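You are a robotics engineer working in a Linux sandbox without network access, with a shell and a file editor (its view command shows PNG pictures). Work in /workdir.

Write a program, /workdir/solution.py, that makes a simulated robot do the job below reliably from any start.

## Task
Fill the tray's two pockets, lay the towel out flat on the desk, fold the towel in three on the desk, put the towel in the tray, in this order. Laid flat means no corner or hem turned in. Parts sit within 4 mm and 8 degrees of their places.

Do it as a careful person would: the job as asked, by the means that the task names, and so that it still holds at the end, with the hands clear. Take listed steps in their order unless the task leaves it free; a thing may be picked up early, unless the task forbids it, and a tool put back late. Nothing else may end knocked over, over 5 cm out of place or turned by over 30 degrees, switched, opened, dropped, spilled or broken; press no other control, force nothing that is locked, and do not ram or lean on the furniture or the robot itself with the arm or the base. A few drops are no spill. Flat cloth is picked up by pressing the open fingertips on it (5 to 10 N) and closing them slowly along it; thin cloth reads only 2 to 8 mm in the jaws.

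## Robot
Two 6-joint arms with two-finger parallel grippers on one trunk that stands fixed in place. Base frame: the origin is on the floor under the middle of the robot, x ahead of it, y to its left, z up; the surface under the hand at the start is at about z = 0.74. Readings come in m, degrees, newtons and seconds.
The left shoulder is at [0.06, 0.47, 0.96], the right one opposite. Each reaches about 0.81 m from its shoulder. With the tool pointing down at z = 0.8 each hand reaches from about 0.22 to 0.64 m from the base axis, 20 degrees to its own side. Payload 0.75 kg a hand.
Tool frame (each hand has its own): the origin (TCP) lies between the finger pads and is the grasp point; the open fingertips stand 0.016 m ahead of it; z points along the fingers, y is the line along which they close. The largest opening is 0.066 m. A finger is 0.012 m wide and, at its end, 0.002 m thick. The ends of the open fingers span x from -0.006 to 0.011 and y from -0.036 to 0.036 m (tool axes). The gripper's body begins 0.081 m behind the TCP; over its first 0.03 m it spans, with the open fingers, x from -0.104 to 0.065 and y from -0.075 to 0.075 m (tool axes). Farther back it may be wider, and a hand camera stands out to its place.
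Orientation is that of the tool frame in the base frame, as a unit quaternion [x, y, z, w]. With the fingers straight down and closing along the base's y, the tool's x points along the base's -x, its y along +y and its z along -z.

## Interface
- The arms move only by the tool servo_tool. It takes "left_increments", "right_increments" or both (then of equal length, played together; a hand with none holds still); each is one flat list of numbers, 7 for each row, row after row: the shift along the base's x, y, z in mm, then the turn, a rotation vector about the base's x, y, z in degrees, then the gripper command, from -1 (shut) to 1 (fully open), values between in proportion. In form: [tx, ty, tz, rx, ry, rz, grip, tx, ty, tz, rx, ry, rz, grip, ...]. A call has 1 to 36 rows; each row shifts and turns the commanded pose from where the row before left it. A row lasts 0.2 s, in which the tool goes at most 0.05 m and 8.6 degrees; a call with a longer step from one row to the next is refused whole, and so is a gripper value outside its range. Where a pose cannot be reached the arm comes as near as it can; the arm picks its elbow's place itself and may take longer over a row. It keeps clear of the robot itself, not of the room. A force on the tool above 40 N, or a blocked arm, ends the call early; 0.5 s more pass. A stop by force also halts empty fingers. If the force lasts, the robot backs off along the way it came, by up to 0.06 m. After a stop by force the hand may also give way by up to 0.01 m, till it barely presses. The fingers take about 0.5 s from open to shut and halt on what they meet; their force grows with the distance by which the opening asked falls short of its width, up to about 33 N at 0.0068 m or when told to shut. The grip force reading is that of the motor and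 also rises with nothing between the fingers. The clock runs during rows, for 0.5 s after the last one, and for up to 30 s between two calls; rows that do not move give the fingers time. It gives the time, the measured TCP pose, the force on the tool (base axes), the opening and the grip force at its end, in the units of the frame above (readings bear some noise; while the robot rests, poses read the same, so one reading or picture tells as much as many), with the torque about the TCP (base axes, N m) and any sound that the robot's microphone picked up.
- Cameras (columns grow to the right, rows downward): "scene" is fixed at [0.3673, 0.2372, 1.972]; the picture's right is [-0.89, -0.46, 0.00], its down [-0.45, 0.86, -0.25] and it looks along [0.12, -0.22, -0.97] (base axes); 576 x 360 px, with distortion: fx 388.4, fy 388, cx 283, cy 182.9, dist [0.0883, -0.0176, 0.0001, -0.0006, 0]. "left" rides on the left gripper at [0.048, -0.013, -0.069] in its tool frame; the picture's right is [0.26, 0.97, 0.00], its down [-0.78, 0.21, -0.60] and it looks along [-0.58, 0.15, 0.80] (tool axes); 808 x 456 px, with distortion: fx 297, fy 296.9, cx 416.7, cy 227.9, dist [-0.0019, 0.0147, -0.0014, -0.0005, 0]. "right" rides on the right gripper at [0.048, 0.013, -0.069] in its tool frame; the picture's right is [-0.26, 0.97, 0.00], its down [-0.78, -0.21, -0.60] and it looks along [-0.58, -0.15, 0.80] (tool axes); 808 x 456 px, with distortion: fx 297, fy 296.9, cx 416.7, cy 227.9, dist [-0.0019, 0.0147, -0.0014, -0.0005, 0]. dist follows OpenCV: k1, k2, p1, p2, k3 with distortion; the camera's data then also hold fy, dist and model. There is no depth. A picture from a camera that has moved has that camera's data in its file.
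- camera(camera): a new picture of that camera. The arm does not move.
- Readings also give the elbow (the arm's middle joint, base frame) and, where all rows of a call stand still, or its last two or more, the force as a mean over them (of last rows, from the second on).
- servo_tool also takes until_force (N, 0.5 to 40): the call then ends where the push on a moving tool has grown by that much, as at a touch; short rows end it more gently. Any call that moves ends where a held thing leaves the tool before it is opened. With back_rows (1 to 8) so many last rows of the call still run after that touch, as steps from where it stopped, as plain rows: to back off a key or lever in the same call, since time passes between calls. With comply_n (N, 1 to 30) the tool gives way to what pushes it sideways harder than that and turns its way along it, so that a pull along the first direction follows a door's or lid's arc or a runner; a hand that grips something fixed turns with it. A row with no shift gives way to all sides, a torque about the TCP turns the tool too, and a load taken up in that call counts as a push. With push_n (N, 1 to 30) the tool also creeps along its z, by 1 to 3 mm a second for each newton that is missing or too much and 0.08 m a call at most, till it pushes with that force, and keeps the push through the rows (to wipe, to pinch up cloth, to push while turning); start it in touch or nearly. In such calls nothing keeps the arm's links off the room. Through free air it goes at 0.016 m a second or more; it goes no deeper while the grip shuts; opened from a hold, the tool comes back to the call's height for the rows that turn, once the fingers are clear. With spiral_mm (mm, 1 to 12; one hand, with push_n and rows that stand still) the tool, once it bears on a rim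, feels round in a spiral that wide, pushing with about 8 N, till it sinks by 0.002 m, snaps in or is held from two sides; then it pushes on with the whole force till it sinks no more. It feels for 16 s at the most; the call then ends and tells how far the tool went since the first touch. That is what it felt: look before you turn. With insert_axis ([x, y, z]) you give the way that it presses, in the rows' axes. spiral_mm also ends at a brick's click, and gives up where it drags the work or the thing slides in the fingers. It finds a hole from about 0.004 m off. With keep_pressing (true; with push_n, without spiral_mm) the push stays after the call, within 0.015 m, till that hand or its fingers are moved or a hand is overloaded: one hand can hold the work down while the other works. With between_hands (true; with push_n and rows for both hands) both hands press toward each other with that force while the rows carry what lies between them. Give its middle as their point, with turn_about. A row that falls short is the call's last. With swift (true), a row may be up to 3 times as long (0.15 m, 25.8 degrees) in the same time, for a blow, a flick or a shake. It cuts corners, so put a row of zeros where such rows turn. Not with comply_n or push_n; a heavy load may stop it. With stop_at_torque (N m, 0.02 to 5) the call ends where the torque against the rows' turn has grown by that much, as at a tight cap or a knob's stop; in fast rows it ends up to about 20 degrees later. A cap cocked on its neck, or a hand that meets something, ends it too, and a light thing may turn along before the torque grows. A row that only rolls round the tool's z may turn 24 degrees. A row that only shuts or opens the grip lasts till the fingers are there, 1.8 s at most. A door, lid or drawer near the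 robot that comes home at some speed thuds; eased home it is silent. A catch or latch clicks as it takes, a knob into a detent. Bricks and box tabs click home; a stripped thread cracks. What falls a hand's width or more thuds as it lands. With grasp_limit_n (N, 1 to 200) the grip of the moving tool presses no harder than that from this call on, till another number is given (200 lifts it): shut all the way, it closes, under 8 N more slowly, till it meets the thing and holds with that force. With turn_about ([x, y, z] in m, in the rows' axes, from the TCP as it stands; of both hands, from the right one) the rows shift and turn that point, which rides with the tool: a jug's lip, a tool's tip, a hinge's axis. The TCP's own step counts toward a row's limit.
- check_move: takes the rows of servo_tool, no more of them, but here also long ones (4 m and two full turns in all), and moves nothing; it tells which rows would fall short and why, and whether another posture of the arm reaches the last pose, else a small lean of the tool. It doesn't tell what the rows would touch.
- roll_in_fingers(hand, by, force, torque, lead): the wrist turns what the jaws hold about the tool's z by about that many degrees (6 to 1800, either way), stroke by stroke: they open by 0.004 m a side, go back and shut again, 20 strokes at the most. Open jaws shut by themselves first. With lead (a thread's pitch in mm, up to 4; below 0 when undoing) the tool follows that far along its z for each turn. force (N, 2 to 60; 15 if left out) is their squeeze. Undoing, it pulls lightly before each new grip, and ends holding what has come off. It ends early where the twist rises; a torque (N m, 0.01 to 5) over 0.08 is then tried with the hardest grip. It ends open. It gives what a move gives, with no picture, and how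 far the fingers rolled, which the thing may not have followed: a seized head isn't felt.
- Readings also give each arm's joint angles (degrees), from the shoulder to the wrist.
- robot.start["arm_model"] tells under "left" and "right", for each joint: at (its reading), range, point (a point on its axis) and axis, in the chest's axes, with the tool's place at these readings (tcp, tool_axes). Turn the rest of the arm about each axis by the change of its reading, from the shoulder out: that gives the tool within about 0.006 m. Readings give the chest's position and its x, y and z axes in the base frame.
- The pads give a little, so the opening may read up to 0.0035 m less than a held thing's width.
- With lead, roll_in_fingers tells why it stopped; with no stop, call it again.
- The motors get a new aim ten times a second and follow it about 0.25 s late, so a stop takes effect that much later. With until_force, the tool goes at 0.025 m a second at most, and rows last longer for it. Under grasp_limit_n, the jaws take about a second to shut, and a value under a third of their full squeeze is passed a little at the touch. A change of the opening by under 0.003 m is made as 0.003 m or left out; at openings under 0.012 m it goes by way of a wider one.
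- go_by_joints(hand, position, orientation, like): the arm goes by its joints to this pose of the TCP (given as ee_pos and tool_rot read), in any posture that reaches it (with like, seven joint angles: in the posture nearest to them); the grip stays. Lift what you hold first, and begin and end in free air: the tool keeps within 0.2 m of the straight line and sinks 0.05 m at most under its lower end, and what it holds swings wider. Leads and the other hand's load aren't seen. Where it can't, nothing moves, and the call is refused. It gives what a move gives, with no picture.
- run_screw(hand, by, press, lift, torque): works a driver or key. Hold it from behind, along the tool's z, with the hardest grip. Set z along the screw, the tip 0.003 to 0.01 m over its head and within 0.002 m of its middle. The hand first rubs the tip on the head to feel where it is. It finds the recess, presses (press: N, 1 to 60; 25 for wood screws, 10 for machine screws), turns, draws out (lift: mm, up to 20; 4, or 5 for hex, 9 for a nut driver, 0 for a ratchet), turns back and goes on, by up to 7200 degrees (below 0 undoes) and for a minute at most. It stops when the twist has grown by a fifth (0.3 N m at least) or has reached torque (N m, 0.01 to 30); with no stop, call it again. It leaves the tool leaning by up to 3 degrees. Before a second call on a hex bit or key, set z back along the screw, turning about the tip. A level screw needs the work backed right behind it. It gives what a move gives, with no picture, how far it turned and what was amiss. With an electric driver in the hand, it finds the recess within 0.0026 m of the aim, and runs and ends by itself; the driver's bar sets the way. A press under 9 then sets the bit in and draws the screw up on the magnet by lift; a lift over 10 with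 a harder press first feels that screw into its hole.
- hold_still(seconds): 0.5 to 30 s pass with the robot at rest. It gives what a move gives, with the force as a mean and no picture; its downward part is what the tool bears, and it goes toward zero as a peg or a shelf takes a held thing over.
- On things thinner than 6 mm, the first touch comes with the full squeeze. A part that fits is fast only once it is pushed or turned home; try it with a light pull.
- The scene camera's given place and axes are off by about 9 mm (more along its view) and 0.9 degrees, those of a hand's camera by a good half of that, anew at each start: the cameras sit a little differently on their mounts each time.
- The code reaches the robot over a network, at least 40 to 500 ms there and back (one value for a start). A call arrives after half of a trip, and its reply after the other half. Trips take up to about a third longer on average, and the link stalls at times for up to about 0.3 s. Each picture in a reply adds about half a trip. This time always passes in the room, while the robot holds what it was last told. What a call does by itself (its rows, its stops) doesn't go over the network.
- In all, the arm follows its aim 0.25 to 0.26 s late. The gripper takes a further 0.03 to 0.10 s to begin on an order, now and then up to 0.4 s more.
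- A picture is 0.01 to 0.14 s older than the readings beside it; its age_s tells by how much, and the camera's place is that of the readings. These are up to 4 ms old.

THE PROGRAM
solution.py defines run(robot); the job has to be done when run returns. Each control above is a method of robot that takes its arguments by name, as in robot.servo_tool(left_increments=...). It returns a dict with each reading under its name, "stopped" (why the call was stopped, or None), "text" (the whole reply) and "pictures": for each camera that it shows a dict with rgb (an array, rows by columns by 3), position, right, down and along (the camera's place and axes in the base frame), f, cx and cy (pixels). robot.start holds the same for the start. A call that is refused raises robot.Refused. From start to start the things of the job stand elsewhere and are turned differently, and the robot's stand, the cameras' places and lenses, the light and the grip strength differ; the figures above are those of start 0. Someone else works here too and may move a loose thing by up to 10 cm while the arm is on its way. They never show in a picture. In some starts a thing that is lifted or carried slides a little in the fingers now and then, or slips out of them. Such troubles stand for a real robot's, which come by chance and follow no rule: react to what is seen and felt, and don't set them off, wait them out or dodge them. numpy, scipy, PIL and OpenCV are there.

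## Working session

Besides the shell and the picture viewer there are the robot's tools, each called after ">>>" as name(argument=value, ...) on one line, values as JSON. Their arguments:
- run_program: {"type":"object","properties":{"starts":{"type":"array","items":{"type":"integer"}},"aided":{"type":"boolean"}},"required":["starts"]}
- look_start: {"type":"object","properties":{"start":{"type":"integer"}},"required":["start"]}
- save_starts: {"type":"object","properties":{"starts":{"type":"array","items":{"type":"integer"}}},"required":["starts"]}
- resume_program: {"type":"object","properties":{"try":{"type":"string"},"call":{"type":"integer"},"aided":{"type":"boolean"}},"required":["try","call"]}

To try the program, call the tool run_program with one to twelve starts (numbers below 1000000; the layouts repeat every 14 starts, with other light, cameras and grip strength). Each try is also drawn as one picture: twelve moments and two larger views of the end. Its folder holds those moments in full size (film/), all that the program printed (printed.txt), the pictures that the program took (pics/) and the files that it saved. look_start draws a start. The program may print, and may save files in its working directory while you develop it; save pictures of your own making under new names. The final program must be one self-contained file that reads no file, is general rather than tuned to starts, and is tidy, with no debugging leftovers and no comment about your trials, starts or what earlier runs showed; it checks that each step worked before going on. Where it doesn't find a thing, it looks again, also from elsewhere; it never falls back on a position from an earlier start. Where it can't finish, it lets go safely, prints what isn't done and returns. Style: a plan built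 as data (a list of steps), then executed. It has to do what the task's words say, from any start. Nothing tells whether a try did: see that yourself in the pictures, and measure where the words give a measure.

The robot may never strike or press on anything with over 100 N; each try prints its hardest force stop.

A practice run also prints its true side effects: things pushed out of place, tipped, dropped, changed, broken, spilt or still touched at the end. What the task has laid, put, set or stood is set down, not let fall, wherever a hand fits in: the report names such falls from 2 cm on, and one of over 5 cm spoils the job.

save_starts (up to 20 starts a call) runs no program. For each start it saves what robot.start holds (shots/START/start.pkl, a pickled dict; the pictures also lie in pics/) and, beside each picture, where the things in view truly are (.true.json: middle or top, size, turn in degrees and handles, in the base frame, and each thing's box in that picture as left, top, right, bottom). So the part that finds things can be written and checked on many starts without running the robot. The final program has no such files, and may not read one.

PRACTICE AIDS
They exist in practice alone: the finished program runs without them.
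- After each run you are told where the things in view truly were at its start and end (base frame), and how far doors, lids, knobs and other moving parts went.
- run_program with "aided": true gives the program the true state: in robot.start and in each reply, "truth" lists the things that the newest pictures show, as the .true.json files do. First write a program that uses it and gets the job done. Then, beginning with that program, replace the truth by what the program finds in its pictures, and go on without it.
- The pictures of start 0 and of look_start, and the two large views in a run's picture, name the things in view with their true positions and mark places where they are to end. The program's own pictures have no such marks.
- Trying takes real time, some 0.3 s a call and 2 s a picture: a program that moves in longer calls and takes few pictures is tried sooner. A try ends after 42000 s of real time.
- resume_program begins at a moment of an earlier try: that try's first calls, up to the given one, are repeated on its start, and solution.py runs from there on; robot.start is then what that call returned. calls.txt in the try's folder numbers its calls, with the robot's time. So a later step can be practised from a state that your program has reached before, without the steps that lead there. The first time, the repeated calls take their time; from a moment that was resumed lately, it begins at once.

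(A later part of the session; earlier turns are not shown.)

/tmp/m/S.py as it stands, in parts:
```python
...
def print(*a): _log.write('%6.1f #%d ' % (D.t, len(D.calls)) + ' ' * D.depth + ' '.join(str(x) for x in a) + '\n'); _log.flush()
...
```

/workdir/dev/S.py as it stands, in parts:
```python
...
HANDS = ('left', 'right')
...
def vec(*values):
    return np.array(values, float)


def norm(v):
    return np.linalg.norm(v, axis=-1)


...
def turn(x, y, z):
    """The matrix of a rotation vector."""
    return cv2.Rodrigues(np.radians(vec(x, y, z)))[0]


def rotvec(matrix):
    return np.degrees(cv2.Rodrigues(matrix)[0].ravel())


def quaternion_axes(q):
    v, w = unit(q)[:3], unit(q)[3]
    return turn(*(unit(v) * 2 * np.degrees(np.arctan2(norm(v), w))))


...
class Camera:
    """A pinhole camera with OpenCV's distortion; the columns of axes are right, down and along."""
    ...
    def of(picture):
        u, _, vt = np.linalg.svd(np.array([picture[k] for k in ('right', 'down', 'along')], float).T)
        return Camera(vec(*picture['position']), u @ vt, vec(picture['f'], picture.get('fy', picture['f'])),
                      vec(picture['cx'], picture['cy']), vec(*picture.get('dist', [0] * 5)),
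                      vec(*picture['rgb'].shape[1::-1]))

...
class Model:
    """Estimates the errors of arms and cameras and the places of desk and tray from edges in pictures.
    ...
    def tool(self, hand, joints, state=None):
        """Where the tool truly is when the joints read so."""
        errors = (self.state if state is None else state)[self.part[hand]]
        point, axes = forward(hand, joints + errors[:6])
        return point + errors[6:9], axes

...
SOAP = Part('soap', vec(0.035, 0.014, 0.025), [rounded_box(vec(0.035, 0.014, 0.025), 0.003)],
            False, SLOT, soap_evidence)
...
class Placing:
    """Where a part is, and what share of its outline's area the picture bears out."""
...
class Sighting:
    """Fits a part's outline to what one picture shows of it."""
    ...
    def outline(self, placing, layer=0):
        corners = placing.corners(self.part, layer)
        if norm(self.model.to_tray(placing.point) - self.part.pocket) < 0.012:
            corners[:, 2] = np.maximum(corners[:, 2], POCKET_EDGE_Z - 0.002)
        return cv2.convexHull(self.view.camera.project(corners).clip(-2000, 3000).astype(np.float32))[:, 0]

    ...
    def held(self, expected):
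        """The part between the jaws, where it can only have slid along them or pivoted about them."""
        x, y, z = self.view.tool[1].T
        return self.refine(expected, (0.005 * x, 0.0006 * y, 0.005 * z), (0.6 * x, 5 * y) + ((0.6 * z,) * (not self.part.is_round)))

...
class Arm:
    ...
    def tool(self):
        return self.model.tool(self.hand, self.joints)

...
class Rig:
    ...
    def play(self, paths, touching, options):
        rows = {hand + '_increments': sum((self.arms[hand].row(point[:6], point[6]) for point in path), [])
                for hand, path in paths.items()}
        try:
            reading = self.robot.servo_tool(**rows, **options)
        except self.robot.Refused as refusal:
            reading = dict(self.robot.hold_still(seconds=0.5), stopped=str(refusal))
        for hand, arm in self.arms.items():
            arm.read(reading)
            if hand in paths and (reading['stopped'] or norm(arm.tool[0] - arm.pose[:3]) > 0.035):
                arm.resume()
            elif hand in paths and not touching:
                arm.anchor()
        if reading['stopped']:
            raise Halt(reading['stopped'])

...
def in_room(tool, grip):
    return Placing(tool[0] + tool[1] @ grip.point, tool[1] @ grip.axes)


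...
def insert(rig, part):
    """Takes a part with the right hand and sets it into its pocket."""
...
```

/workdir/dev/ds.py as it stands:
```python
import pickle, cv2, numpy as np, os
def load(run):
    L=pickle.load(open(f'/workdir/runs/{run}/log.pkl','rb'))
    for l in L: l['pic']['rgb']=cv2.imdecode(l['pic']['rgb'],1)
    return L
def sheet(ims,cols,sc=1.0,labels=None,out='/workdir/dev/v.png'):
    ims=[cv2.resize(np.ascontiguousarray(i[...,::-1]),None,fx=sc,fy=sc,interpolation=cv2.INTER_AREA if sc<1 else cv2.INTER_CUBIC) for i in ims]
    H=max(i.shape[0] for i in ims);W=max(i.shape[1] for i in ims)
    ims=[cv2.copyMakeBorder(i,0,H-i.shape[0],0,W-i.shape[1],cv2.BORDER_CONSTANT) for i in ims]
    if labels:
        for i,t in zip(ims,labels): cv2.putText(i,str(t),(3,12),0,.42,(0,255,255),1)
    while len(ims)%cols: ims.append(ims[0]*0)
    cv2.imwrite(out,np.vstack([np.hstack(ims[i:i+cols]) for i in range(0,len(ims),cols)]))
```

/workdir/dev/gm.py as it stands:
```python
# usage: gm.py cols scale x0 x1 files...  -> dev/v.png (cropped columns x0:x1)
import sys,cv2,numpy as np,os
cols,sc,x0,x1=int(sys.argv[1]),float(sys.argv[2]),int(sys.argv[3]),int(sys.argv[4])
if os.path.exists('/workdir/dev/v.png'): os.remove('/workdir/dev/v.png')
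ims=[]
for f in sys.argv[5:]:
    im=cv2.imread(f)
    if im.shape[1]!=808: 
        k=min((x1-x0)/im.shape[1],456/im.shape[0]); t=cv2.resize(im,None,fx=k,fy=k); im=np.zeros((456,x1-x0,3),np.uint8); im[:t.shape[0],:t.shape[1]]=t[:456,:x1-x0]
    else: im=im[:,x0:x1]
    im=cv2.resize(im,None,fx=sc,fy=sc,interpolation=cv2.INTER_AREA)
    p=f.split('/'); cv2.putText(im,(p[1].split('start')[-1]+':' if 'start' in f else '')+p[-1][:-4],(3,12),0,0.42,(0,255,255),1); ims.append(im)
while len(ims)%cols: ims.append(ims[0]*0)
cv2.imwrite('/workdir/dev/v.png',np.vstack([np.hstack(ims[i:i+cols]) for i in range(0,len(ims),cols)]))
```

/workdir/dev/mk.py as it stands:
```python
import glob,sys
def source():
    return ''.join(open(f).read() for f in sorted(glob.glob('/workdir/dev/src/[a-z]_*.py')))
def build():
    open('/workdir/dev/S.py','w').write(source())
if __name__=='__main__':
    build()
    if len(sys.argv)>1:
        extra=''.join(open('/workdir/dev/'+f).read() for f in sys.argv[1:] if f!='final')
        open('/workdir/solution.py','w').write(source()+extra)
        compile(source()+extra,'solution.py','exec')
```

```bash
cd /workdir && grep -h "regard_grip  *soap\|refit_tray  *right (soap" runs/014_start35/log.txt | sed 's/.*= (P(/ /; s/sup 0.00//g; s/.*= True//; s/room.*est/est/; s/  */ /g' | cut -c1-200; for s in 33 36 37 38 40 41 42 43 44; do echo $s; grep -h "regard_grip  *soap" runs/014_start$s/log.txt | sed 's/.*= (P(/ /; s/sup 0.00//g; s/room.*est/est/; s/  */ /g' | cut -c1-150 | tail -2; done; ls runs/014_start35/pics/1[0-2]*right.png | head -4 >/dev/null; python3 dev/gm.py 2 0.8 0 808 runs/014_start35/pics/102_right.png runs/014_start35/pics/106_right.png
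```

```text
 [ 5.5 1.1 15.5] tilt 0.8 yaw 179.8 ), right) est off [ 57.6 194.8] TRUE [ 290. -177. 788.] tilt 1 yaw -90.0 [0.2s]
 [ 8.5 1.8 13.8] tilt 0.5 yaw 180.0 ), right) est off [56.7 1.7] TRUE [ 291. -368. 823.] tilt 1 yaw -90.0 pocket off [57. 5.] [0.3s]
 tray [ 0.391 -0.335 0.058] desk [ 0.16 0.743 -0.484 0.509] TRUE ([0.395, -0.335, 0.757], -90.0) [0.1s]
 [ 9.2 2.1 13.2] tilt 1.7 yaw -179.7 ), right) est off [-2.4 -1.1] TRUE [ 232. -370. 794.] tilt 1 yaw -90.0 pocket off [-2. 3.] [0.3s]
 [ 3.4 1.2 14.3] tilt 0.2 yaw 179.9 ), right) est off [ 56.4 196.7] TRUE [ 290. -175. 789.] tilt 1 yaw -89.0 [0.3s]
 [ 7. 2.4 13. ] tilt 0.8 yaw 179.8 ), right) est off [55.9 0.5] TRUE [ 291. -368. 823.] tilt 1 yaw -90.0 pocket off [58. 5.] [0.3s]
 tray [ 0.391 -0.336 0.029] desk [ 0.16 0.743 -0.484 0.509] TRUE ([0.394, -0.335, 0.757], -90.0) [0.1s]
 [ 5.1 3. 11.8] tilt 2.2 yaw -179.8 ), right) est off [-2.1 1.5] TRUE [ 233. -369. 794.] tilt 1 yaw -90.0 pocket off [0. 4.] [0.3s]
 [ 3.3 1.3 14.7] tilt 0.2 yaw 179.8 ), right) est off [ 56.4 197.4] TRUE [ 289. -175. 790.] tilt 1 yaw -89.0 [0.3s]
 [ 6.5 2.5 12.3] tilt 0.1 yaw -179.7 ), right) est off [57. 1.2] TRUE [ 291. -369. 824.] tilt 1 yaw -90.0 pocket off [58. 4.] [0.2s]
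 tray [ 0.39 -0.336 0.003] desk [ 0.16 0.743 -0.484 0.509] TRUE ([0.394, -0.335, 0.757], -90.0) [0.1s]
 [ 7.8 3.2 10.6] tilt 2.9 yaw -179.5 ), right) est off [-1.3 -1.2] TRUE [ 233. -370. 794.] tilt 0 yaw -89.0 pocket off [0. 3.] [0.2s]
 [ 4.7 1.3 14.5] tilt 0.9 yaw -179.9 ), right) est off [ 54.4 195.9] TRUE [ 287. -176. 789.] tilt 1 yaw -90.0 [0.3s]
 [ 7. 1.9 12.3] tilt 0.6 yaw -179.8 ), right) est off [57.1 1.6] TRUE [ 291. -368. 823.] tilt 1 yaw -90.0 pocket off [58. 4.] [0.3s]
 tray [ 0.391 -0.334 -0.175] desk [ 0.16 0.743 -0.484 0.509] TRUE ([0.394, -0.334, 0.757], -90.0) [0.1s]
 [ 6.6 2.6 11.8] tilt 2.0 yaw -179.4 ), right) est off [-2.8 1. ] TRUE [ 232. -367. 793.] tilt 1 yaw -90.0 pocket off [-1. 5.] [0.2s]
33
 [ 4.7 1. 18.8] tilt 0.3 yaw 180.0 ), right) est off [59.4 3.9] TRUE [ 341. -368. 824.] tilt 1 yaw 90.0 pocket off [59. 4.] [0.2s]
 [ 4.6 0.7 19.7] tilt 0.7 yaw 179.9 ), right) est off [-2. 0.2] TRUE [ 280. -372. 795.] tilt 0 yaw 90.0 pocket off [-2. 0.] [0.2s]
36
 [-0.4 -1.3 17.5] tilt 10.2 yaw 179.4 ), right) est off [58.1 6.5] TRUE [ 291. -367. 822.] tilt 1 yaw -90.0 pocket off [57. 6.] [0.2s]
 [-0.5 -1.2 18.1] tilt 10.2 yaw 179.6 ), right) est off [-1.2 0.2] TRUE [ 232. -373. 796.] tilt 0 yaw -90.0 pocket off [-2. 0.] [0.2s]
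37
 [ 3. -1.6 15.9] tilt 0.7 yaw -179.5 ), right) est off [60.1 3.3] TRUE [ 343. -370. 825.] tilt 0 yaw -90.0 pocket off [59. 3.] [0.2s]
 [ 2.4 -2. 16.2] tilt 1.0 yaw -179.4 ), right) est off [-0.9 -0.1] TRUE [ 282. -374. 796.] tilt 0 yaw -90.0 pocket off [-2. -1.] [0.2s]
38
 [ 1.9 -0.9 15.2] tilt 0.6 yaw -179.7 ), right) est off [58.5 4.3] TRUE [ 341. -370. 823.] tilt 1 yaw -90.0 pocket off [57. 3.] [0.2s]
 [ 2. -0.6 17.9] tilt 0.2 yaw -179.8 ), right) est off [-1.4 -0.3] TRUE [ 282. -374. 793.] tilt 1 yaw -90.0 pocket off [-2. -1.] [0.2s]
40
 [ 2.7 -0.3 16.7] tilt 0.4 yaw 179.9 ), right) est off [57.6 4.6] TRUE [ 341. -369. 824.] tilt 0 yaw -90.0 pocket off [57. 4.] [0.2s]
 [ 2.9 -1.1 17.5] tilt 0.8 yaw 179.7 ), right) est off [-0.5 0.5] TRUE [ 282. -372. 795.] tilt 0 yaw -90.0 pocket off [-2. 1.] [0.2s]
41
 [ 4.6 0.8 20.2] tilt 0.5 yaw 179.8 ), right) est off [57.8 1.7] TRUE [ 391. -421. 817.] tilt 0 yaw -90.0 pocket off [57. 2.] [0.2s]
 [ 4.2 0.7 21.1] tilt 0.3 yaw -179.9 ), right) est off [-1. -0.] TRUE [ 333. -423. 796.] tilt 1 yaw -90.0 pocket off [-1. 0.] [0.2s]
42
 [ 3.8 -1.1 13.8] tilt 0.4 yaw -179.8 ), right) est off [58.3 4.2] TRUE [ 391. -419. 823.] tilt 0 yaw -91.0 pocket off [57. 4.] [0.2s]
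 [ 3.5 -1.3 14.4] tilt 0.8 yaw -179.7 ), right) est off [-1.4 0.6] TRUE [ 331. -423. 796.] tilt 0 yaw -90.0 pocket off [-3. 0.] [0.2s]
43
 [ 2.5 -0.5 14.5] tilt 0.4 yaw -179.8 ), right) est off [58. 4.] TRUE [ 341. -369. 822.] tilt 0 yaw 90.0 pocket off [57. 4.] [0.2s]
 [ 2.9 -0.7 14.9] tilt 0.4 yaw -179.7 ), right) est off [-0.4 -0.5] TRUE [ 284. -374. 797.] tilt 0 yaw 90.0 pocket off [-0. -1.] [0.2s]
44
 [ 2.2 -0. 13.6] tilt 0.8 yaw -179.7 ), right) est off [59.3 3.2] TRUE [ 343. -370. 823.] tilt 1 yaw -90.0 pocket off [59. 3.] [0.2s]
 [ 3.1 0.1 14. ] tilt 0.7 yaw -179.6 ), right) est off [ 0.4 -0.9] TRUE [ 284. -373. 796.] tilt 1 yaw -90.0 pocket off [-0. 0.] [0.2s]
```

View /workdir/dev/v.png

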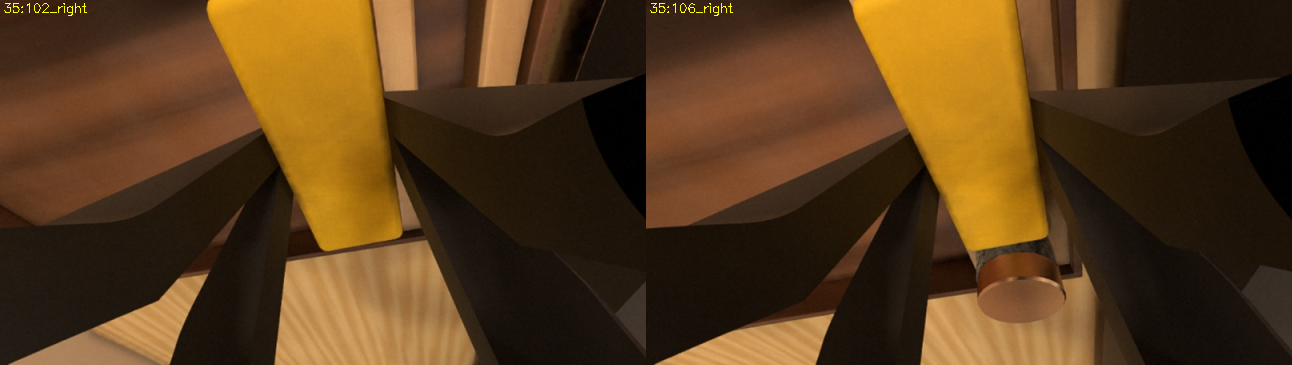

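```bash
cd /workdir && sed -n 1,91p dev/src/b_model.py; sed -n 167,221p dev/src/b_model.py; sed -n 254,334p dev/src/b_model.py
```

```text
# ---------------------------------------------------------------- the tray and the fingers

# In the tray's own frame x runs from the pocket block toward the towel's bay.
TRAY_HALF = vec(0.2, 0.1)
TRAY_WALL = 0.006
RIM_Z, BLOCK_Z, POCKET_EDGE_Z, TRAY_FLOOR_Z = 0.774, 0.7665, 0.7647, 0.745
BLOCK_END = -0.128
ROUND_POCKET, ROUND_POCKET_RADIUS = vec(-0.161, 0.048), 0.022
SLOT, SLOT_HALF = vec(-0.161, -0.038), vec(0.0152, 0.036)

# A finger's outline in the tool frame, from its outer root over its tip to its inner root,
# with y counted outward from the pad.
FINGER = np.array([[16.8, 16.2, -20.0], [9.6, 0.25, 15.5], [-0.2, -0.1, 14.7], [-12.4, 3.2, -20.0]]) / 1000

ON_DESK, ON_TRAY, ON_TOOL = range(3)


def edge(frame, start, end, light, count):
    """Samples of an edge: rows of (frame, point, point a little along, point a little to the light side)."""
    start, end = vec(*start), vec(*end)
    points = start + np.linspace(0.04, 0.96, count)[:, None] * (end - start)
    return np.c_[np.full(count, frame), points, points + 1e-4 * unit(end - start), points + 1e-4 * vec(*light)]


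def box_side(frame, centre, half, axis, sign, z, light, count):
    out = np.eye(2)[axis] * sign
    middle, along = centre + out * half, np.eye(2)[1 - axis] * half
    return edge(frame, (*(middle - along), z), (*(middle + along), z), (*(out * light), 0), count)


def tray_edges(eye):
    """The tray's edges between light and dark wood, as seen from a point of its own frame."""
    edges = []
    block = vec((BLOCK_END - TRAY_HALF[0] + TRAY_WALL) / 2, 0)
    block_half = vec(BLOCK_END - block[0], TRAY_HALF[1] - TRAY_WALL)
    close = norm(eye - vec(*block, BLOCK_Z)) < 0.5
    for axis in (0, 1):
        for sign in (-1, 1):
            outside = sign * eye[axis] > TRAY_HALF[axis]
            edges.append(box_side(ON_TRAY, 0, TRAY_HALF, axis, sign, DESK_Z if outside else RIM_Z, 1, 20 + 14 * axis))
            outside = sign * (eye[axis] - block[axis]) > block_half[axis]
            if (axis, sign) == (0, 1):
                edges.append(box_side(ON_TRAY, block, block_half, axis, sign, BLOCK_Z, -1, 20))
            elif close:
                edges.append(box_side(ON_TRAY, block, block_half, axis, sign, RIM_Z if outside else BLOCK_Z,
                                      -1, 20 - 13 * axis))
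            if close:
                edges.append(box_side(ON_TRAY, SLOT, SLOT_HALF, axis, sign, POCKET_EDGE_Z, 1, 10 - 5 * axis))
    for angle in range(0, 360 * int(close), 18):
        point = ROUND_POCKET + ROUND_POCKET_RADIUS * toward(angle)
        edges.append(edge(ON_TRAY, (*point, POCKET_EDGE_Z), (*(point + 1e-4 * toward(angle + 90)), POCKET_EDGE_Z),
                          (*toward(angle), 0), 1))
    return np.concatenate(edges)


def finger_outlines(width):
    return [(FINGER + vec(0, width / 2, 0)) * vec(1, sign, 1) for sign in (-1, 1)]


def finger_edges(width):
    edges = []
    for sign, (root, outer, inner, heel) in zip((-1, 1), finger_outlines(width)):
        edges += [edge(ON_TOOL, outer, root, (1, 0, 0), 12), edge(ON_TOOL, outer, inner, (0, 0, 1), 5),
                  edge(ON_TOOL, inner, heel, (-1, -sign, 0), 12)]
    return np.concatenate(edges)


# ---------------------------------------------------------------- calibration

DESK_COLOUR = vec(200, 155, 85)


def wood_lightness(rgb):
    return np.log(np.maximum(rgb[..., 0] + rgb[..., 1] - 1.5 * rgb[..., 2], 0) + 15)


@dataclass
class View:
    """A picture, white-balanced, with the calibrated camera and tool pose that belong to it."""
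    name: str
    rgb: np.ndarray
    raw: Camera
    joints: np.ndarray
    width: float
    camera: Camera = None
    tool: tuple = None
    hidden: np.ndarray = None


            warm = colours[colours[:, 0] > np.median(colours[:, 0])]
            self.gain[name] = (DESK_COLOUR / np.median(warm, axis=0)).astype(np.float32)
        rgb *= self.gain[name]
        return view

    def poses(self, view, state):
        if view.name not in HANDS:
            errors = state[self.part['scene']]
            return view.raw.at(view.raw.place + errors[3:], view.raw.axes @ turn(*errors[:3])), None
        errors, own = state[self.part[view.name]], state[self.part['picture']]
        point, axes = self.tool(view.name, view.joints, state)
        point, axes = point + own[3:], axes @ turn(*own[:3])
        place, mount = self.mount[view.name]
        return view.raw.at(point + axes @ (place + errors[12:]), axes @ mount @ turn(*errors[9:12])), (point, axes)

    def locate(self, view, state):
        view.camera, view.tool = self.poses(view, state)
        view.hidden = np.zeros(view.rgb.shape[:2], np.uint8)
        if view.tool is not None:
            for outline in finger_outlines(view.width):
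                root, outer, inner, heel = view.camera.project(view.tool[0] + outline @ view.tool[1].T)
                shape = [outer + 2000 * unit(root - outer), outer, inner, inner + 2000 * unit(heel - inner)]
                cv2.fillPoly(view.hidden, [np.round(shape).astype(np.int32)], 1)
            view.hidden = cv2.dilate(view.hidden, np.ones((7, 7), np.uint8))

    def pixels(self, view, edges, state, columns=slice(1, 4)):
        camera, tool = self.poses(view, state)
        points = edges[:, columns].copy()
        desk, tray = state[self.part['desk']], state[self.part['tray']]
        on = edges[:, 0] == ON_DESK
        points[on, :2] = desk[[0, 2]] + points[on, :2] * (desk[[1, 3]] - desk[[0, 2]])
        on = edges[:, 0] == ON_TRAY
        points[on] = points[on] @ turn(0, 0, tray[2]).T + vec(*tray[:2], 0)
        if tool is not None:
            on = edges[:, 0] == ON_TOOL
            points[on] = points[on] @ tool[1].T + tool[0]
        return camera.project(points)

    def room_edges(self, eye):
        """The edges of the tray and those of the desk that neither tray nor platform hides."""
        edges = [tray_edges(vec(*self.to_tray(eye), eye[2]))]
        low, span = self.desk[[0, 2]], self.desk[[1, 3]] - self.desk[[0, 2]]
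        for axis in (0, 1):
            for sign in (-1, 1):
                bound = self.desk[2 * axis + (sign > 0)]
                if sign * (eye[axis] - bound) < 0 and (axis == 1 or bound > PLATFORM_END + 0.02):
                    side = box_side(ON_DESK, 0.5, 0.5, axis, sign, DESK_Z, -1, 56 - 20 * axis)
                    points = np.c_[low + side[:, 1:3] * span, side[:, 3]]
                    sight = points + (eye - points) * (RIM_Z - DESK_Z) / (eye[2] - DESK_Z)
                    edges.append(side[~self.over_tray(sight, 0.006)])
        return np.concatenate(edges)

    def fit_fingers(self, view):
        return self.fit(view, finger_edges(view.width), view.rgb[..., 0] + 15, lambda: 0 * view.hidden)

                state += change
            self.locate(view, state)
        usable = view.camera.shows(pixels) & (sample(blocked(), pixels[None])[0] == 0)
        matches = np.sum(usable & found & (np.abs(misses) < 1))
        view.debug = (pixels, found, misses, usable, matches)
        if matches < max(15, 0.55 * usable.sum()):
            self.locate(view, self.state)
            return False
        self.state, self.cov = state, np.linalg.inv(updated)
        self.assume('picture', 0.0)
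        return True

    def search(self, contrast, offsets, slope):
        """The change of state, within what is still uncertain, that brings most samples onto edges."""
        root = np.linalg.cholesky(self.cov)
        directions = np.linalg.svd(slope @ root, full_matrices=False)[2][:12]
        effect = slope @ root @ directions.T
        mean, cov, rows = np.zeros(len(directions)), np.eye(len(directions)), np.arange(len(slope))
        for blur in (8, 8, 6, 5, 4, 3, 2, 1.5):
            merit = np.clip(ndimage.gaussian_filter1d(contrast, 2 * blur, axis=1) * 5 * blur, 0, 0.4)
            draws = mean + self.random.standard_normal((1200, len(mean))) @ np.linalg.cholesky(cov).T
            columns = np.clip(np.round(2 * (draws @ effect.T - offsets[0])).astype(int), 0, len(offsets) - 1)
            best = draws[np.argsort(0.15 * np.sum(draws ** 2, 1) - merit[rows, columns].sum(1))[:60]]
            mean, cov = best.mean(0), 1.5 * np.cov(best.T) + 1e-6 * np.eye(len(mean))
        return root @ directions.T @ mean


def step_response(image, pixels, normal, offsets, blocked=None):
    """How fast an image brightens along each normal, as a share of its lighter side per half pixel."""
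    line = pixels[:, None] + offsets[:, None] * normal[:, None]
    along = (normal[:, ::-1] * vec(-1, 1))[:, None]
    profile = np.mean([sample(image, line + k * along, np.nan) for k in (-2, 0, 2)], 0)
    level = ndimage.maximum_filter1d(np.nan_to_num(profile, nan=1.0), 25, axis=1)
    response = np.nan_to_num(np.gradient(profile, axis=1)) / level
    if blocked is not None:
        response[sample(blocked, line) > 0] = 0
    return response


def strongest(response, offsets, least=0.015):
    """For each row, whether it has a clear peak, and the peak's offset."""
    rows, peak = np.arange(len(response)), response.argmax(1)
    inner = np.clip(peak, 1, len(offsets) - 2)
    before, top, after = (response[rows, inner + k] for k in (-1, 0, 1))
    fraction = np.clip(0.5 * (before - after) / np.minimum(before - 2 * top + after, -1e-9), -0.5, 0.5)
    return (peak == inner) & (top > least) & (before > 0) & (after > 0), offsets[inner] + fraction * (offsets[1] - offsets[0])


ROOM = Grid((0.1, -0.66), (0.96, 0.66), 0.004)


def from_above(view, grid, z):
    """A picture laid onto a level, and where it truly shows that level."""
    pixels = view.camera.project(grid.points(z))
    return sample(view.rgb, pixels), view.camera.shows(pixels) & (sample(view.hidden, pixels) == 0)


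def largest_patch(mask):
    labels, count = ndimage.label(mask)
    return labels == 1 + np.argmax(np.bincount(labels.ravel(), minlength=2)[1:]) if count else mask


def rough_tray(view):
    """The x, y and yaw at which the tray's pattern of dark and light wood fits best, or None."""
    rgb, seen = from_above(view, ROOM, BLOCK_Z)
    light = seen * np.clip((wood_lightness(rgb) - wood_lightness(DESK_COLOUR) + 0.3) / 0.25, -1, 1)
    patch = Grid((-0.26, -0.26), (0.261, 0.261), ROOM.cell)
    best = (0.0, None)
    for yaw in range(-180, 180, 3):
        own = patch.xy @ turn(0, 0, yaw)[:2, :2]
        whole, inside, around = (np.all(np.abs(own) < TRAY_HALF + k, -1) for k in (0, -TRAY_WALL, 0.025))
        pockets = (norm(own - ROUND_POCKET) < ROUND_POCKET_RADIUS) | np.all(np.abs(own - SLOT) < SLOT_HALF, -1)
        block = inside & (own[..., 0] < BLOCK_END)
        areas = ((whole & ~block, -0.35), (pockets, -0.15), (block & ~pockets, 0.2), (around & ~whole, 0.3))
        pattern = sum(weight * area / area.sum() for area, weight in areas)
        score = cv2.filter2D(light.astype(np.float32), -1, pattern, borderType=cv2.BORDER_CONSTANT)
        if score.max() > best[0]:
            best = (score.max(), vec(*ROOM.xy.reshape(-1, 2)[score.argmax()], yaw))
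    return best[1] if best[0] > 0.5 else None
```

```bash
cd /workdir && cat > dev/rp.py <<'E'
# replay helpers: recorded calls + pictures of a run
import pickle,glob,json,cv2,numpy as np,sys,os,copy
sys.path.insert(0,'/workdir/dev')
import mk; mk.build()
from S import *
import S
np.set_printoptions(precision=3,suppress=True,linewidth=200)
class Rec:
    def __init__(s,run):
        s.dir='/workdir/runs/'+run; L=pickle.load(open(s.dir+'/log.pkl','rb')); s.calls=L['calls']; s.views=L['views']
        files=sorted(glob.glob(s.dir+'/pics/*.png'),key=lambda f:int(os.path.basename(f).split('_')[0]))
        s.start=dict(L['start']); s.start['pictures']={}
        for f in files[:3]:
            n=f[:-4].split('_')[-1]; p=json.load(open(f[:-4]+'.json')); p['rgb']=cv2.imread(f)[...,::-1]; s.start['pictures'][n]=p
        s.files=dict(zip([k for k,c in enumerate(s.calls) if c[0]=='camera'],files[3:])); s.k=0
    class Refused(Exception): pass
    def reply(s,k):
        r=dict(s.calls[k][2])
        if k in s.files:
            n=s.calls[k][1]['camera']; assert n in s.files[k]
            r['pictures']={n:dict(r['pictures'][n],rgb=cv2.imread(s.files[k])[...,::-1])}
        return r
    def next(s,name):
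        assert s.calls[s.k][0]==name,(s.k,name); s.k+=1; return s.reply(s.k-1)
    def servo_tool(s,**k): return s.next('servo_tool')
    def camera(s,**k): return s.next('camera')
    def hold_still(s,**k): return s.next('hold_still')
    def model_at(s,v):
        m=Model(s.start); m.state=v['state'].copy(); m.cov=v['cov'].astype(float); m.cov=(m.cov+m.cov.T)/2+1e-11*np.eye(len(m.cov)); m.gain=dict(v['gain']); return m
    def view(s,call,m=None):
        "view whose camera call has number `call` (1-based, as in log.txt)"
        v=next(v for v in s.views if v['call']==call); m=m or s.model_at(v)
        return m,m.view(v['name'],s.reply(call-1)['pictures'][v['name']],v['width'])
    def truth(s,call,name): return next((t for t in s.calls[call-1][2].get('truth') or [] if name in t['name']),None)
E
cat > dev/t20.py <<'E'
from rp import *
from ds import sheet
R=Rec('014_start35'); ims=[]
for call in (76,79,82):
    m,v=R.view(call); sg=Sighting(SOAP,v,m)
    exp=in_room(v.tool,Placing(vec(.0036,0,.0163),turn(0,0,180)@np.diag([1.,-1,-1])))
    p=sg.held(exp); print(v.tool[1].T@(p.point-v.tool[0])*1000,p.support)
    im=np.clip(v.rgb,0,255).astype(np.uint8).copy(); ev=(127+127*sg.layers[0]).astype(np.uint8); ev=np.dstack([ev]*3).copy()
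    for i in (im,ev):
        cv2.polylines(i,[sg.outline(exp).round().astype(np.int32)],True,(255,0,0),1); cv2.polylines(i,[sg.outline(p).round().astype(np.int32)],True,(0,0,255),1)
    ims+=[im[:380,200:640],ev[:380,200:640]]
sheet(ims,4,1.0)
print(m.state[m.part['right']], np.sqrt(np.diag(m.cov))[m.part['right']])
E
cd dev && python3 t20.py
```

```text
[ 4.945  0.008 15.271] 0.9926216535520831
[ 4.867  0.05  15.048] 0.9951813114826905
[ 4.674  0.003 15.207] 0.9917294737544188
[-0.267 -0.174 -0.041  0.832  0.503 -1.486 -0.001  0.    -0.001 -0.201 -0.182  0.135 -0.015 -0.004  0.01 ] [0.196 0.179 0.187 0.087 0.195 0.225 0.004 0.004 0.001 0.072 0.09  0.069 0.    0.    0.   ]
```

View /workdir/dev/v.png

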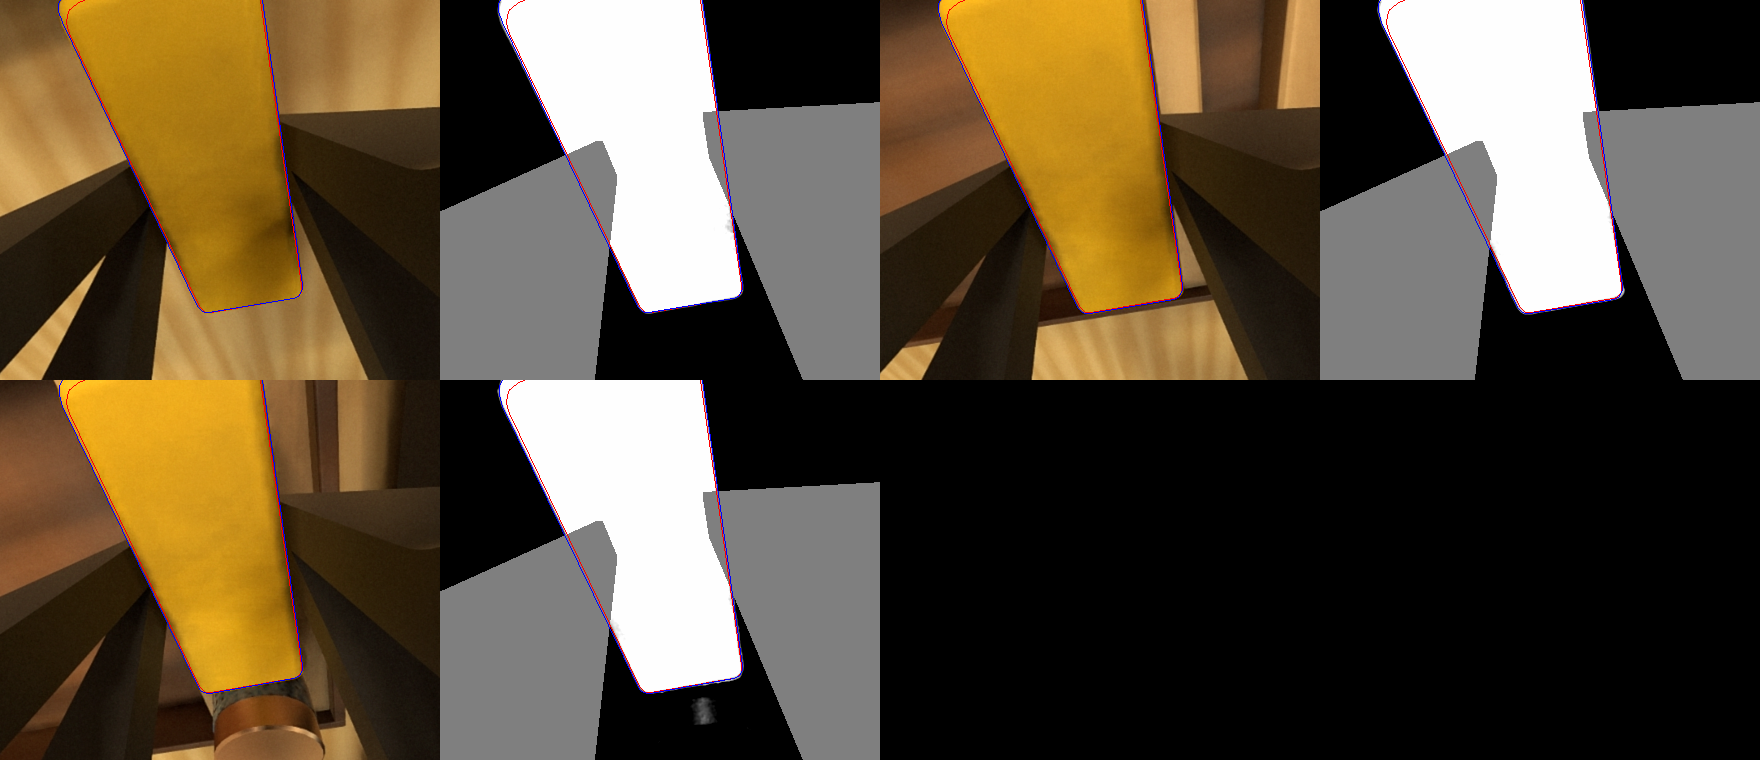

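```bash
cd /workdir/dev && cat > t21.py <<'E'
from rp import *
for s in range(33,45):
    R=Rec('014_start%d'%s); d=[]; 
    for k in range(1,len(R.calls)):
        a,b=R.calls[k-1],R.calls[k]
        if a[0]=='servo_tool' and b[0]=='camera' and a[2]!='refused':
            for h in HANDS:
                if h+'_increments' in a[1]: d.append((1000*norm(vec(*a[2][h+'_ee_pos'])-b[2][h+'_ee_pos']),b[2]['time']-a[2]['time'],k))
    d=np.array(d); print(s,np.percentile(d[:,0],[50,75,90,100]),np.median(d[:,1]))
R=Rec('014_start35')
for k in range(73,88): print(k+1,R.calls[k][0],R.calls[k][2]['time'],R.calls[k][2]['right_ee_pos'],R.calls[k][2]['right_ft_force'], np.array(R.calls[k][1].get('right_increments',[0]*7)).reshape(-1,7)[:,:3].sum(0))
E
python3 t21.py
```

```text
Traceback (most recent call last):
  File "/workdir/dev/t21.py", line 8, in <module>
    if h+'_increments' in a[1]: d.append((1000*norm(vec(*a[2][h+'_ee_pos'])-b[2][h+'_ee_pos']),b[2]['time']-a[2]['time'],k))
                                                                            ~~~~^^^^^^^^^^^^^
KeyError: 'left_ee_pos'
```

```bash
cd /workdir/dev && cat > t21.py <<'E'
from rp import *
def tcp(m,h,p):
    raw=Camera.of(dict(p,rgb=np.zeros((456,808,3)))); axes=raw.axes@m.mount[h][1].T; return raw.place-axes@m.mount[h][0]
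for s in range(33,45):
    R=Rec('014_start%d'%s); d=[]; m=Model(R.start)
    for k in range(1,len(R.calls)):
        a,b=R.calls[k-1],R.calls[k]
        if a[0]=='servo_tool' and b[0]=='camera' and a[2]!='refused':
            h=b[1]['camera']
            if h+'_increments' in a[1]: d.append(1000*(tcp(m,h,b[2]['pictures'][h])-a[2][h+'_ee_pos']))
    d=np.array(d); print(s,np.percentile(norm(d),[10,50,75,90,100]),d.mean(0))
R=Rec('014_start35'); m=Model(R.start); print(R.calls[75][2].keys())
for k in range(73,88):
    c=R.calls[k]
    if c[0]=='camera': print(k+1,'cam',tcp(m,'right',c[2]['pictures']['right']).round(4).tolist())
    else: print(k+1,c[2]['time'],c[2]['right_ee_pos'],c[2]['right_ft_force'], np.array(c[1].get('right_increments',[0]*7)).reshape(-1,7)[:,:3].sum(0))
E
python3 t21.py
```

```text
33 [0.37  0.61  0.731 0.92  1.342] [-0.393 -0.147 -0.192]
34 [0.19  0.554 0.729 0.861 1.122] [ 0.152  0.084 -0.145]
35 [0.415 1.209 1.51  1.719 2.051] [-0.811 -0.4   -0.32 ]
36 [0.303 0.685 0.9   1.089 1.479] [ 0.349 -0.096 -0.191]
37 [0.412 0.966 1.083 1.288 1.757] [ 0.653 -0.155 -0.263]
38 [0.332 0.901 1.126 1.328 1.565] [ 0.399  0.438 -0.232]
39 [0.444 0.796 1.051 1.195 1.32 ] [0.38  0.06  0.051]
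40 [0.293 0.566 0.765 1.021 1.406] [ 0.068 -0.369 -0.06 ]
41 [0.541 0.845 1.027 1.319 1.759] [-0.463 -0.104 -0.258]
42 [0.349 0.8   1.028 1.156 2.069] [ 0.563 -0.095 -0.277]
43 [0.338 0.712 0.953 1.08  2.013] [ 0.206 -0.42  -0.062]
44 [0.469 0.872 1.102 1.471 2.163] [-0.07  -0.501 -0.208]
dict_keys(['stopped', 'taken', 'truth', 'pictures'])
74 149.2 [0.3031, -0.0048, 0.7848] [0.5, 1.5, -5.6] [ 0.539  0.978 15.679]
75 151.9 [0.2905, -0.1734, 0.8044] [3.2, 5.5, -4.8] [ -14.156 -175.388    4.455]
76 cam [0.2894, -0.174, 0.8042]
77 154.3 [0.2917, -0.1741, 0.8309] [0.6, -0.4, -4.7] [ 0.961  4.642 30.315]
78 157.3 [0.2906, -0.3639, 0.8396] [4.1, 3.4, -3.0] [  -2.182 -198.934   -1.635]
79 cam [0.2895, -0.3651, 0.8393]
80 160.1 [0.2365, -0.3656, 0.825] [4.3, 2.0, -4.5] [-56.841   0.052 -16.729]
81 161.7 [0.2324, -0.3657, 0.81] [0.1, -0.5, 1.4] [ -3.999  -0.979 -17.432]
82 cam [0.2312, -0.3662, 0.8097]
83 164.2 [0.235, -0.3651, 0.8077] [-4.4, -5.7, 10.0] [ 6.591  4.104 -0.503]
84 165.5 [0.2351, -0.365, 0.8076] [-2.6, -4.2, 5.7] [-0.367  0.886  0.09 ]
85 166.9 [0.2343, -0.3631, 0.8077] [0.0, -0.5, -2.7] [-0.071  1.105  1.789]
86 168.3 [0.2348, -0.363, 0.8085] [0.3, 1.1, -4.8] [ 0.775 -2.618  0.879]
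87 170.1 [0.2352, -0.3636, 0.8046] [1.2, 0.9, -1.0] [ -4.482  -3.795 -16.518]
88 171.2 [0.2351, -0.3637, 0.8046] [1.3, 1.2, -2.6] [-0. -0.  0.]
```

```bash
cd /workdir/dev && cat > t21.py <<'E'
from rp import *
for s in (33,35,37,42,44):
    R=Rec('014_start%d'%s); m=Model(R.start)
    for h in HANDS:
        d=[]
        for k in range(1,len(R.calls)):
            a,b=R.calls[k-1],R.calls[k]
            if a[0]=='servo_tool' and b[0]=='camera' and a[2]!='refused' and b[1]['camera']==h:
                c=Camera.of(dict(b[2]['pictures'][h],rgb=np.zeros((456,808,3)))); ax=quaternion_axes(a[2][h+'_tool_rot'])
                d.append(np.r_[1000*ax.T@(c.place-a[2][h+'_ee_pos']),rotvec(ax.T@c.axes@m.mount[h][1].T)])
        d=np.array(d); print(s,h,len(d),'start',1000*m.mount[h][0],'mean',np.median(d,0),'sd',d.std(0))
E
python3 t21.py
```

```text
33 left 27 start [ 48.04  -12.573 -69.923] mean [ 47.895 -12.806 -69.82    0.034   0.008  -0.034] sd [0.344 0.25  0.278 0.063 0.057 0.055]
33 right 24 start [ 48.16   11.954 -69.503] mean [ 48.251  12.527 -69.306   0.072   0.118  -0.024] sd [0.206 0.2   0.32  0.052 0.072 0.052]
35 left 15 start [ 48.284 -12.372 -70.023] mean [ 48.032 -12.751 -69.978  -0.096   0.032   0.009] sd [0.372 0.32  0.301 0.073 0.071 0.101]
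35 right 31 start [ 48.193  11.997 -69.171] mean [ 48.874  12.764 -68.792  -0.073  -0.035  -0.054] sd [0.275 0.33  0.495 0.064 0.077 0.091]
37 left 24 start [ 47.518 -13.14  -70.317] mean [ 47.47  -12.438 -70.229   0.008   0.044   0.032] sd [0.28  0.478 0.406 0.056 0.059 0.056]
37 right 19 start [ 47.314  13.288 -69.607] mean [ 47.124  12.386 -69.324  -0.015  -0.079   0.01 ] sd [0.203 0.222 0.445 0.04  0.045 0.057]
42 left 52 start [ 47.591 -12.962 -70.249] mean [ 47.575 -12.32  -69.873  -0.047  -0.061   0.038] sd [0.247 0.313 0.419 0.079 0.065 0.062]
42 right 11 start [ 47.652  13.034 -69.276] mean [ 47.228  12.688 -69.426  -0.013  -0.032  -0.01 ] sd [0.138 0.239 0.257 0.051 0.06  0.081]
44 left 20 start [ 47.952 -13.205 -69.945] mean [ 47.87  -12.877 -70.119  -0.086   0.012   0.067] sd [0.484 0.288 0.39  0.06  0.065 0.109]
44 right 27 start [ 47.195  12.281 -69.587] mean [ 47.931  12.03  -69.423  -0.109   0.013  -0.007] sd [0.362 0.316 0.561 0.068 0.089 0.069]
```

```bash
cd /workdir/dev && cat > t22.py <<'E'
from rp import *
from ds import sheet
ims=[]
for run,calls in (('014_start36',(204,205)),('014_start37',(188,189)),('014_start43',(162,163))):
    R=Rec(run)
    for c in calls:
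        m,v=R.view(c); ims.append(np.clip(v.rgb*1.2,0,255).astype(np.uint8)[:300,150:650])
sheet(ims,4,1.0)
E
python3 t22.py; grep -A1 "outline" ../runs/014_start43/log.txt | sed -n '/#136/,/#171/p' | grep outline | cut -c1-220
```

```text
 283.9 #136  outline ['left', 'right', 'scene'] area 0.79 c [0.518 0.027] L [311. 344.] W [258. 271.] stray 43 guess 2 flat False corners (383,188 a92 b2) (345,-80 a101 b3) (693,163 a74 b4) (688,-95 a92 b3)
 289.3 #139  outline ['left', 'right', 'scene', 'left', 'right'] area 0.79 c [0.519 0.026] L [308. 340.] W [259. 274.] stray 44 guess 2 flat False corners (386,189 a92 b2) (349,-83 a109 b2) (693,164 a76 b3) (689,-95 a93 
 310.9 #148  outline ['left', 'right', 'scene'] area 1.02 c [ 0.504 -0.018] L [417. 393.] W [266. 294.] stray 18 guess 2 flat False corners (281,98 a90 b3) (340,-189 a95 b1) (697,134 a84 b8) (729,-130 a91 b3)
 316.4 #151  outline ['left', 'right', 'scene', 'left', 'right'] area 1.01 c [ 0.505 -0.018] L [417. 392.] W [268. 272.] stray 19 guess 2 flat False corners (280,96 a90 b2) (338,-169 a118 b3) (696,135 a85 b7) (728,-130 a
 342.2 #160  outline ['left', 'right', 'scene'] area 1.02 c [ 0.467 -0.022] L [415. 391.] W [273. 261.] stray 15 guess 4 flat False corners (268,129 a88 b6) (269,-132 a107 b10) (682,95 a89 b6) (657,-177 a94 b2)
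 347.8 #163  outline ['left', 'right', 'scene', 'left', 'right'] area 1.01 c [ 0.468 -0.023] L [413. 386.] W [273. 261.] stray 17 guess 2 flat False corners (268,127 a87 b6) (275,-134 a113 b9) (680,96 a89 b7) (658,-176 a
 360.6 #171  outline ['left', 'right', 'scene'] area 1.00 c [ 0.45  -0.024] L [397. 401.] W [273. 269.] stray 10 guess 2 flat False corners (264,130 a86 b6) (235,-137 a98 b0) (660,94 a90 b6) (634,-178 a94 b3)
```

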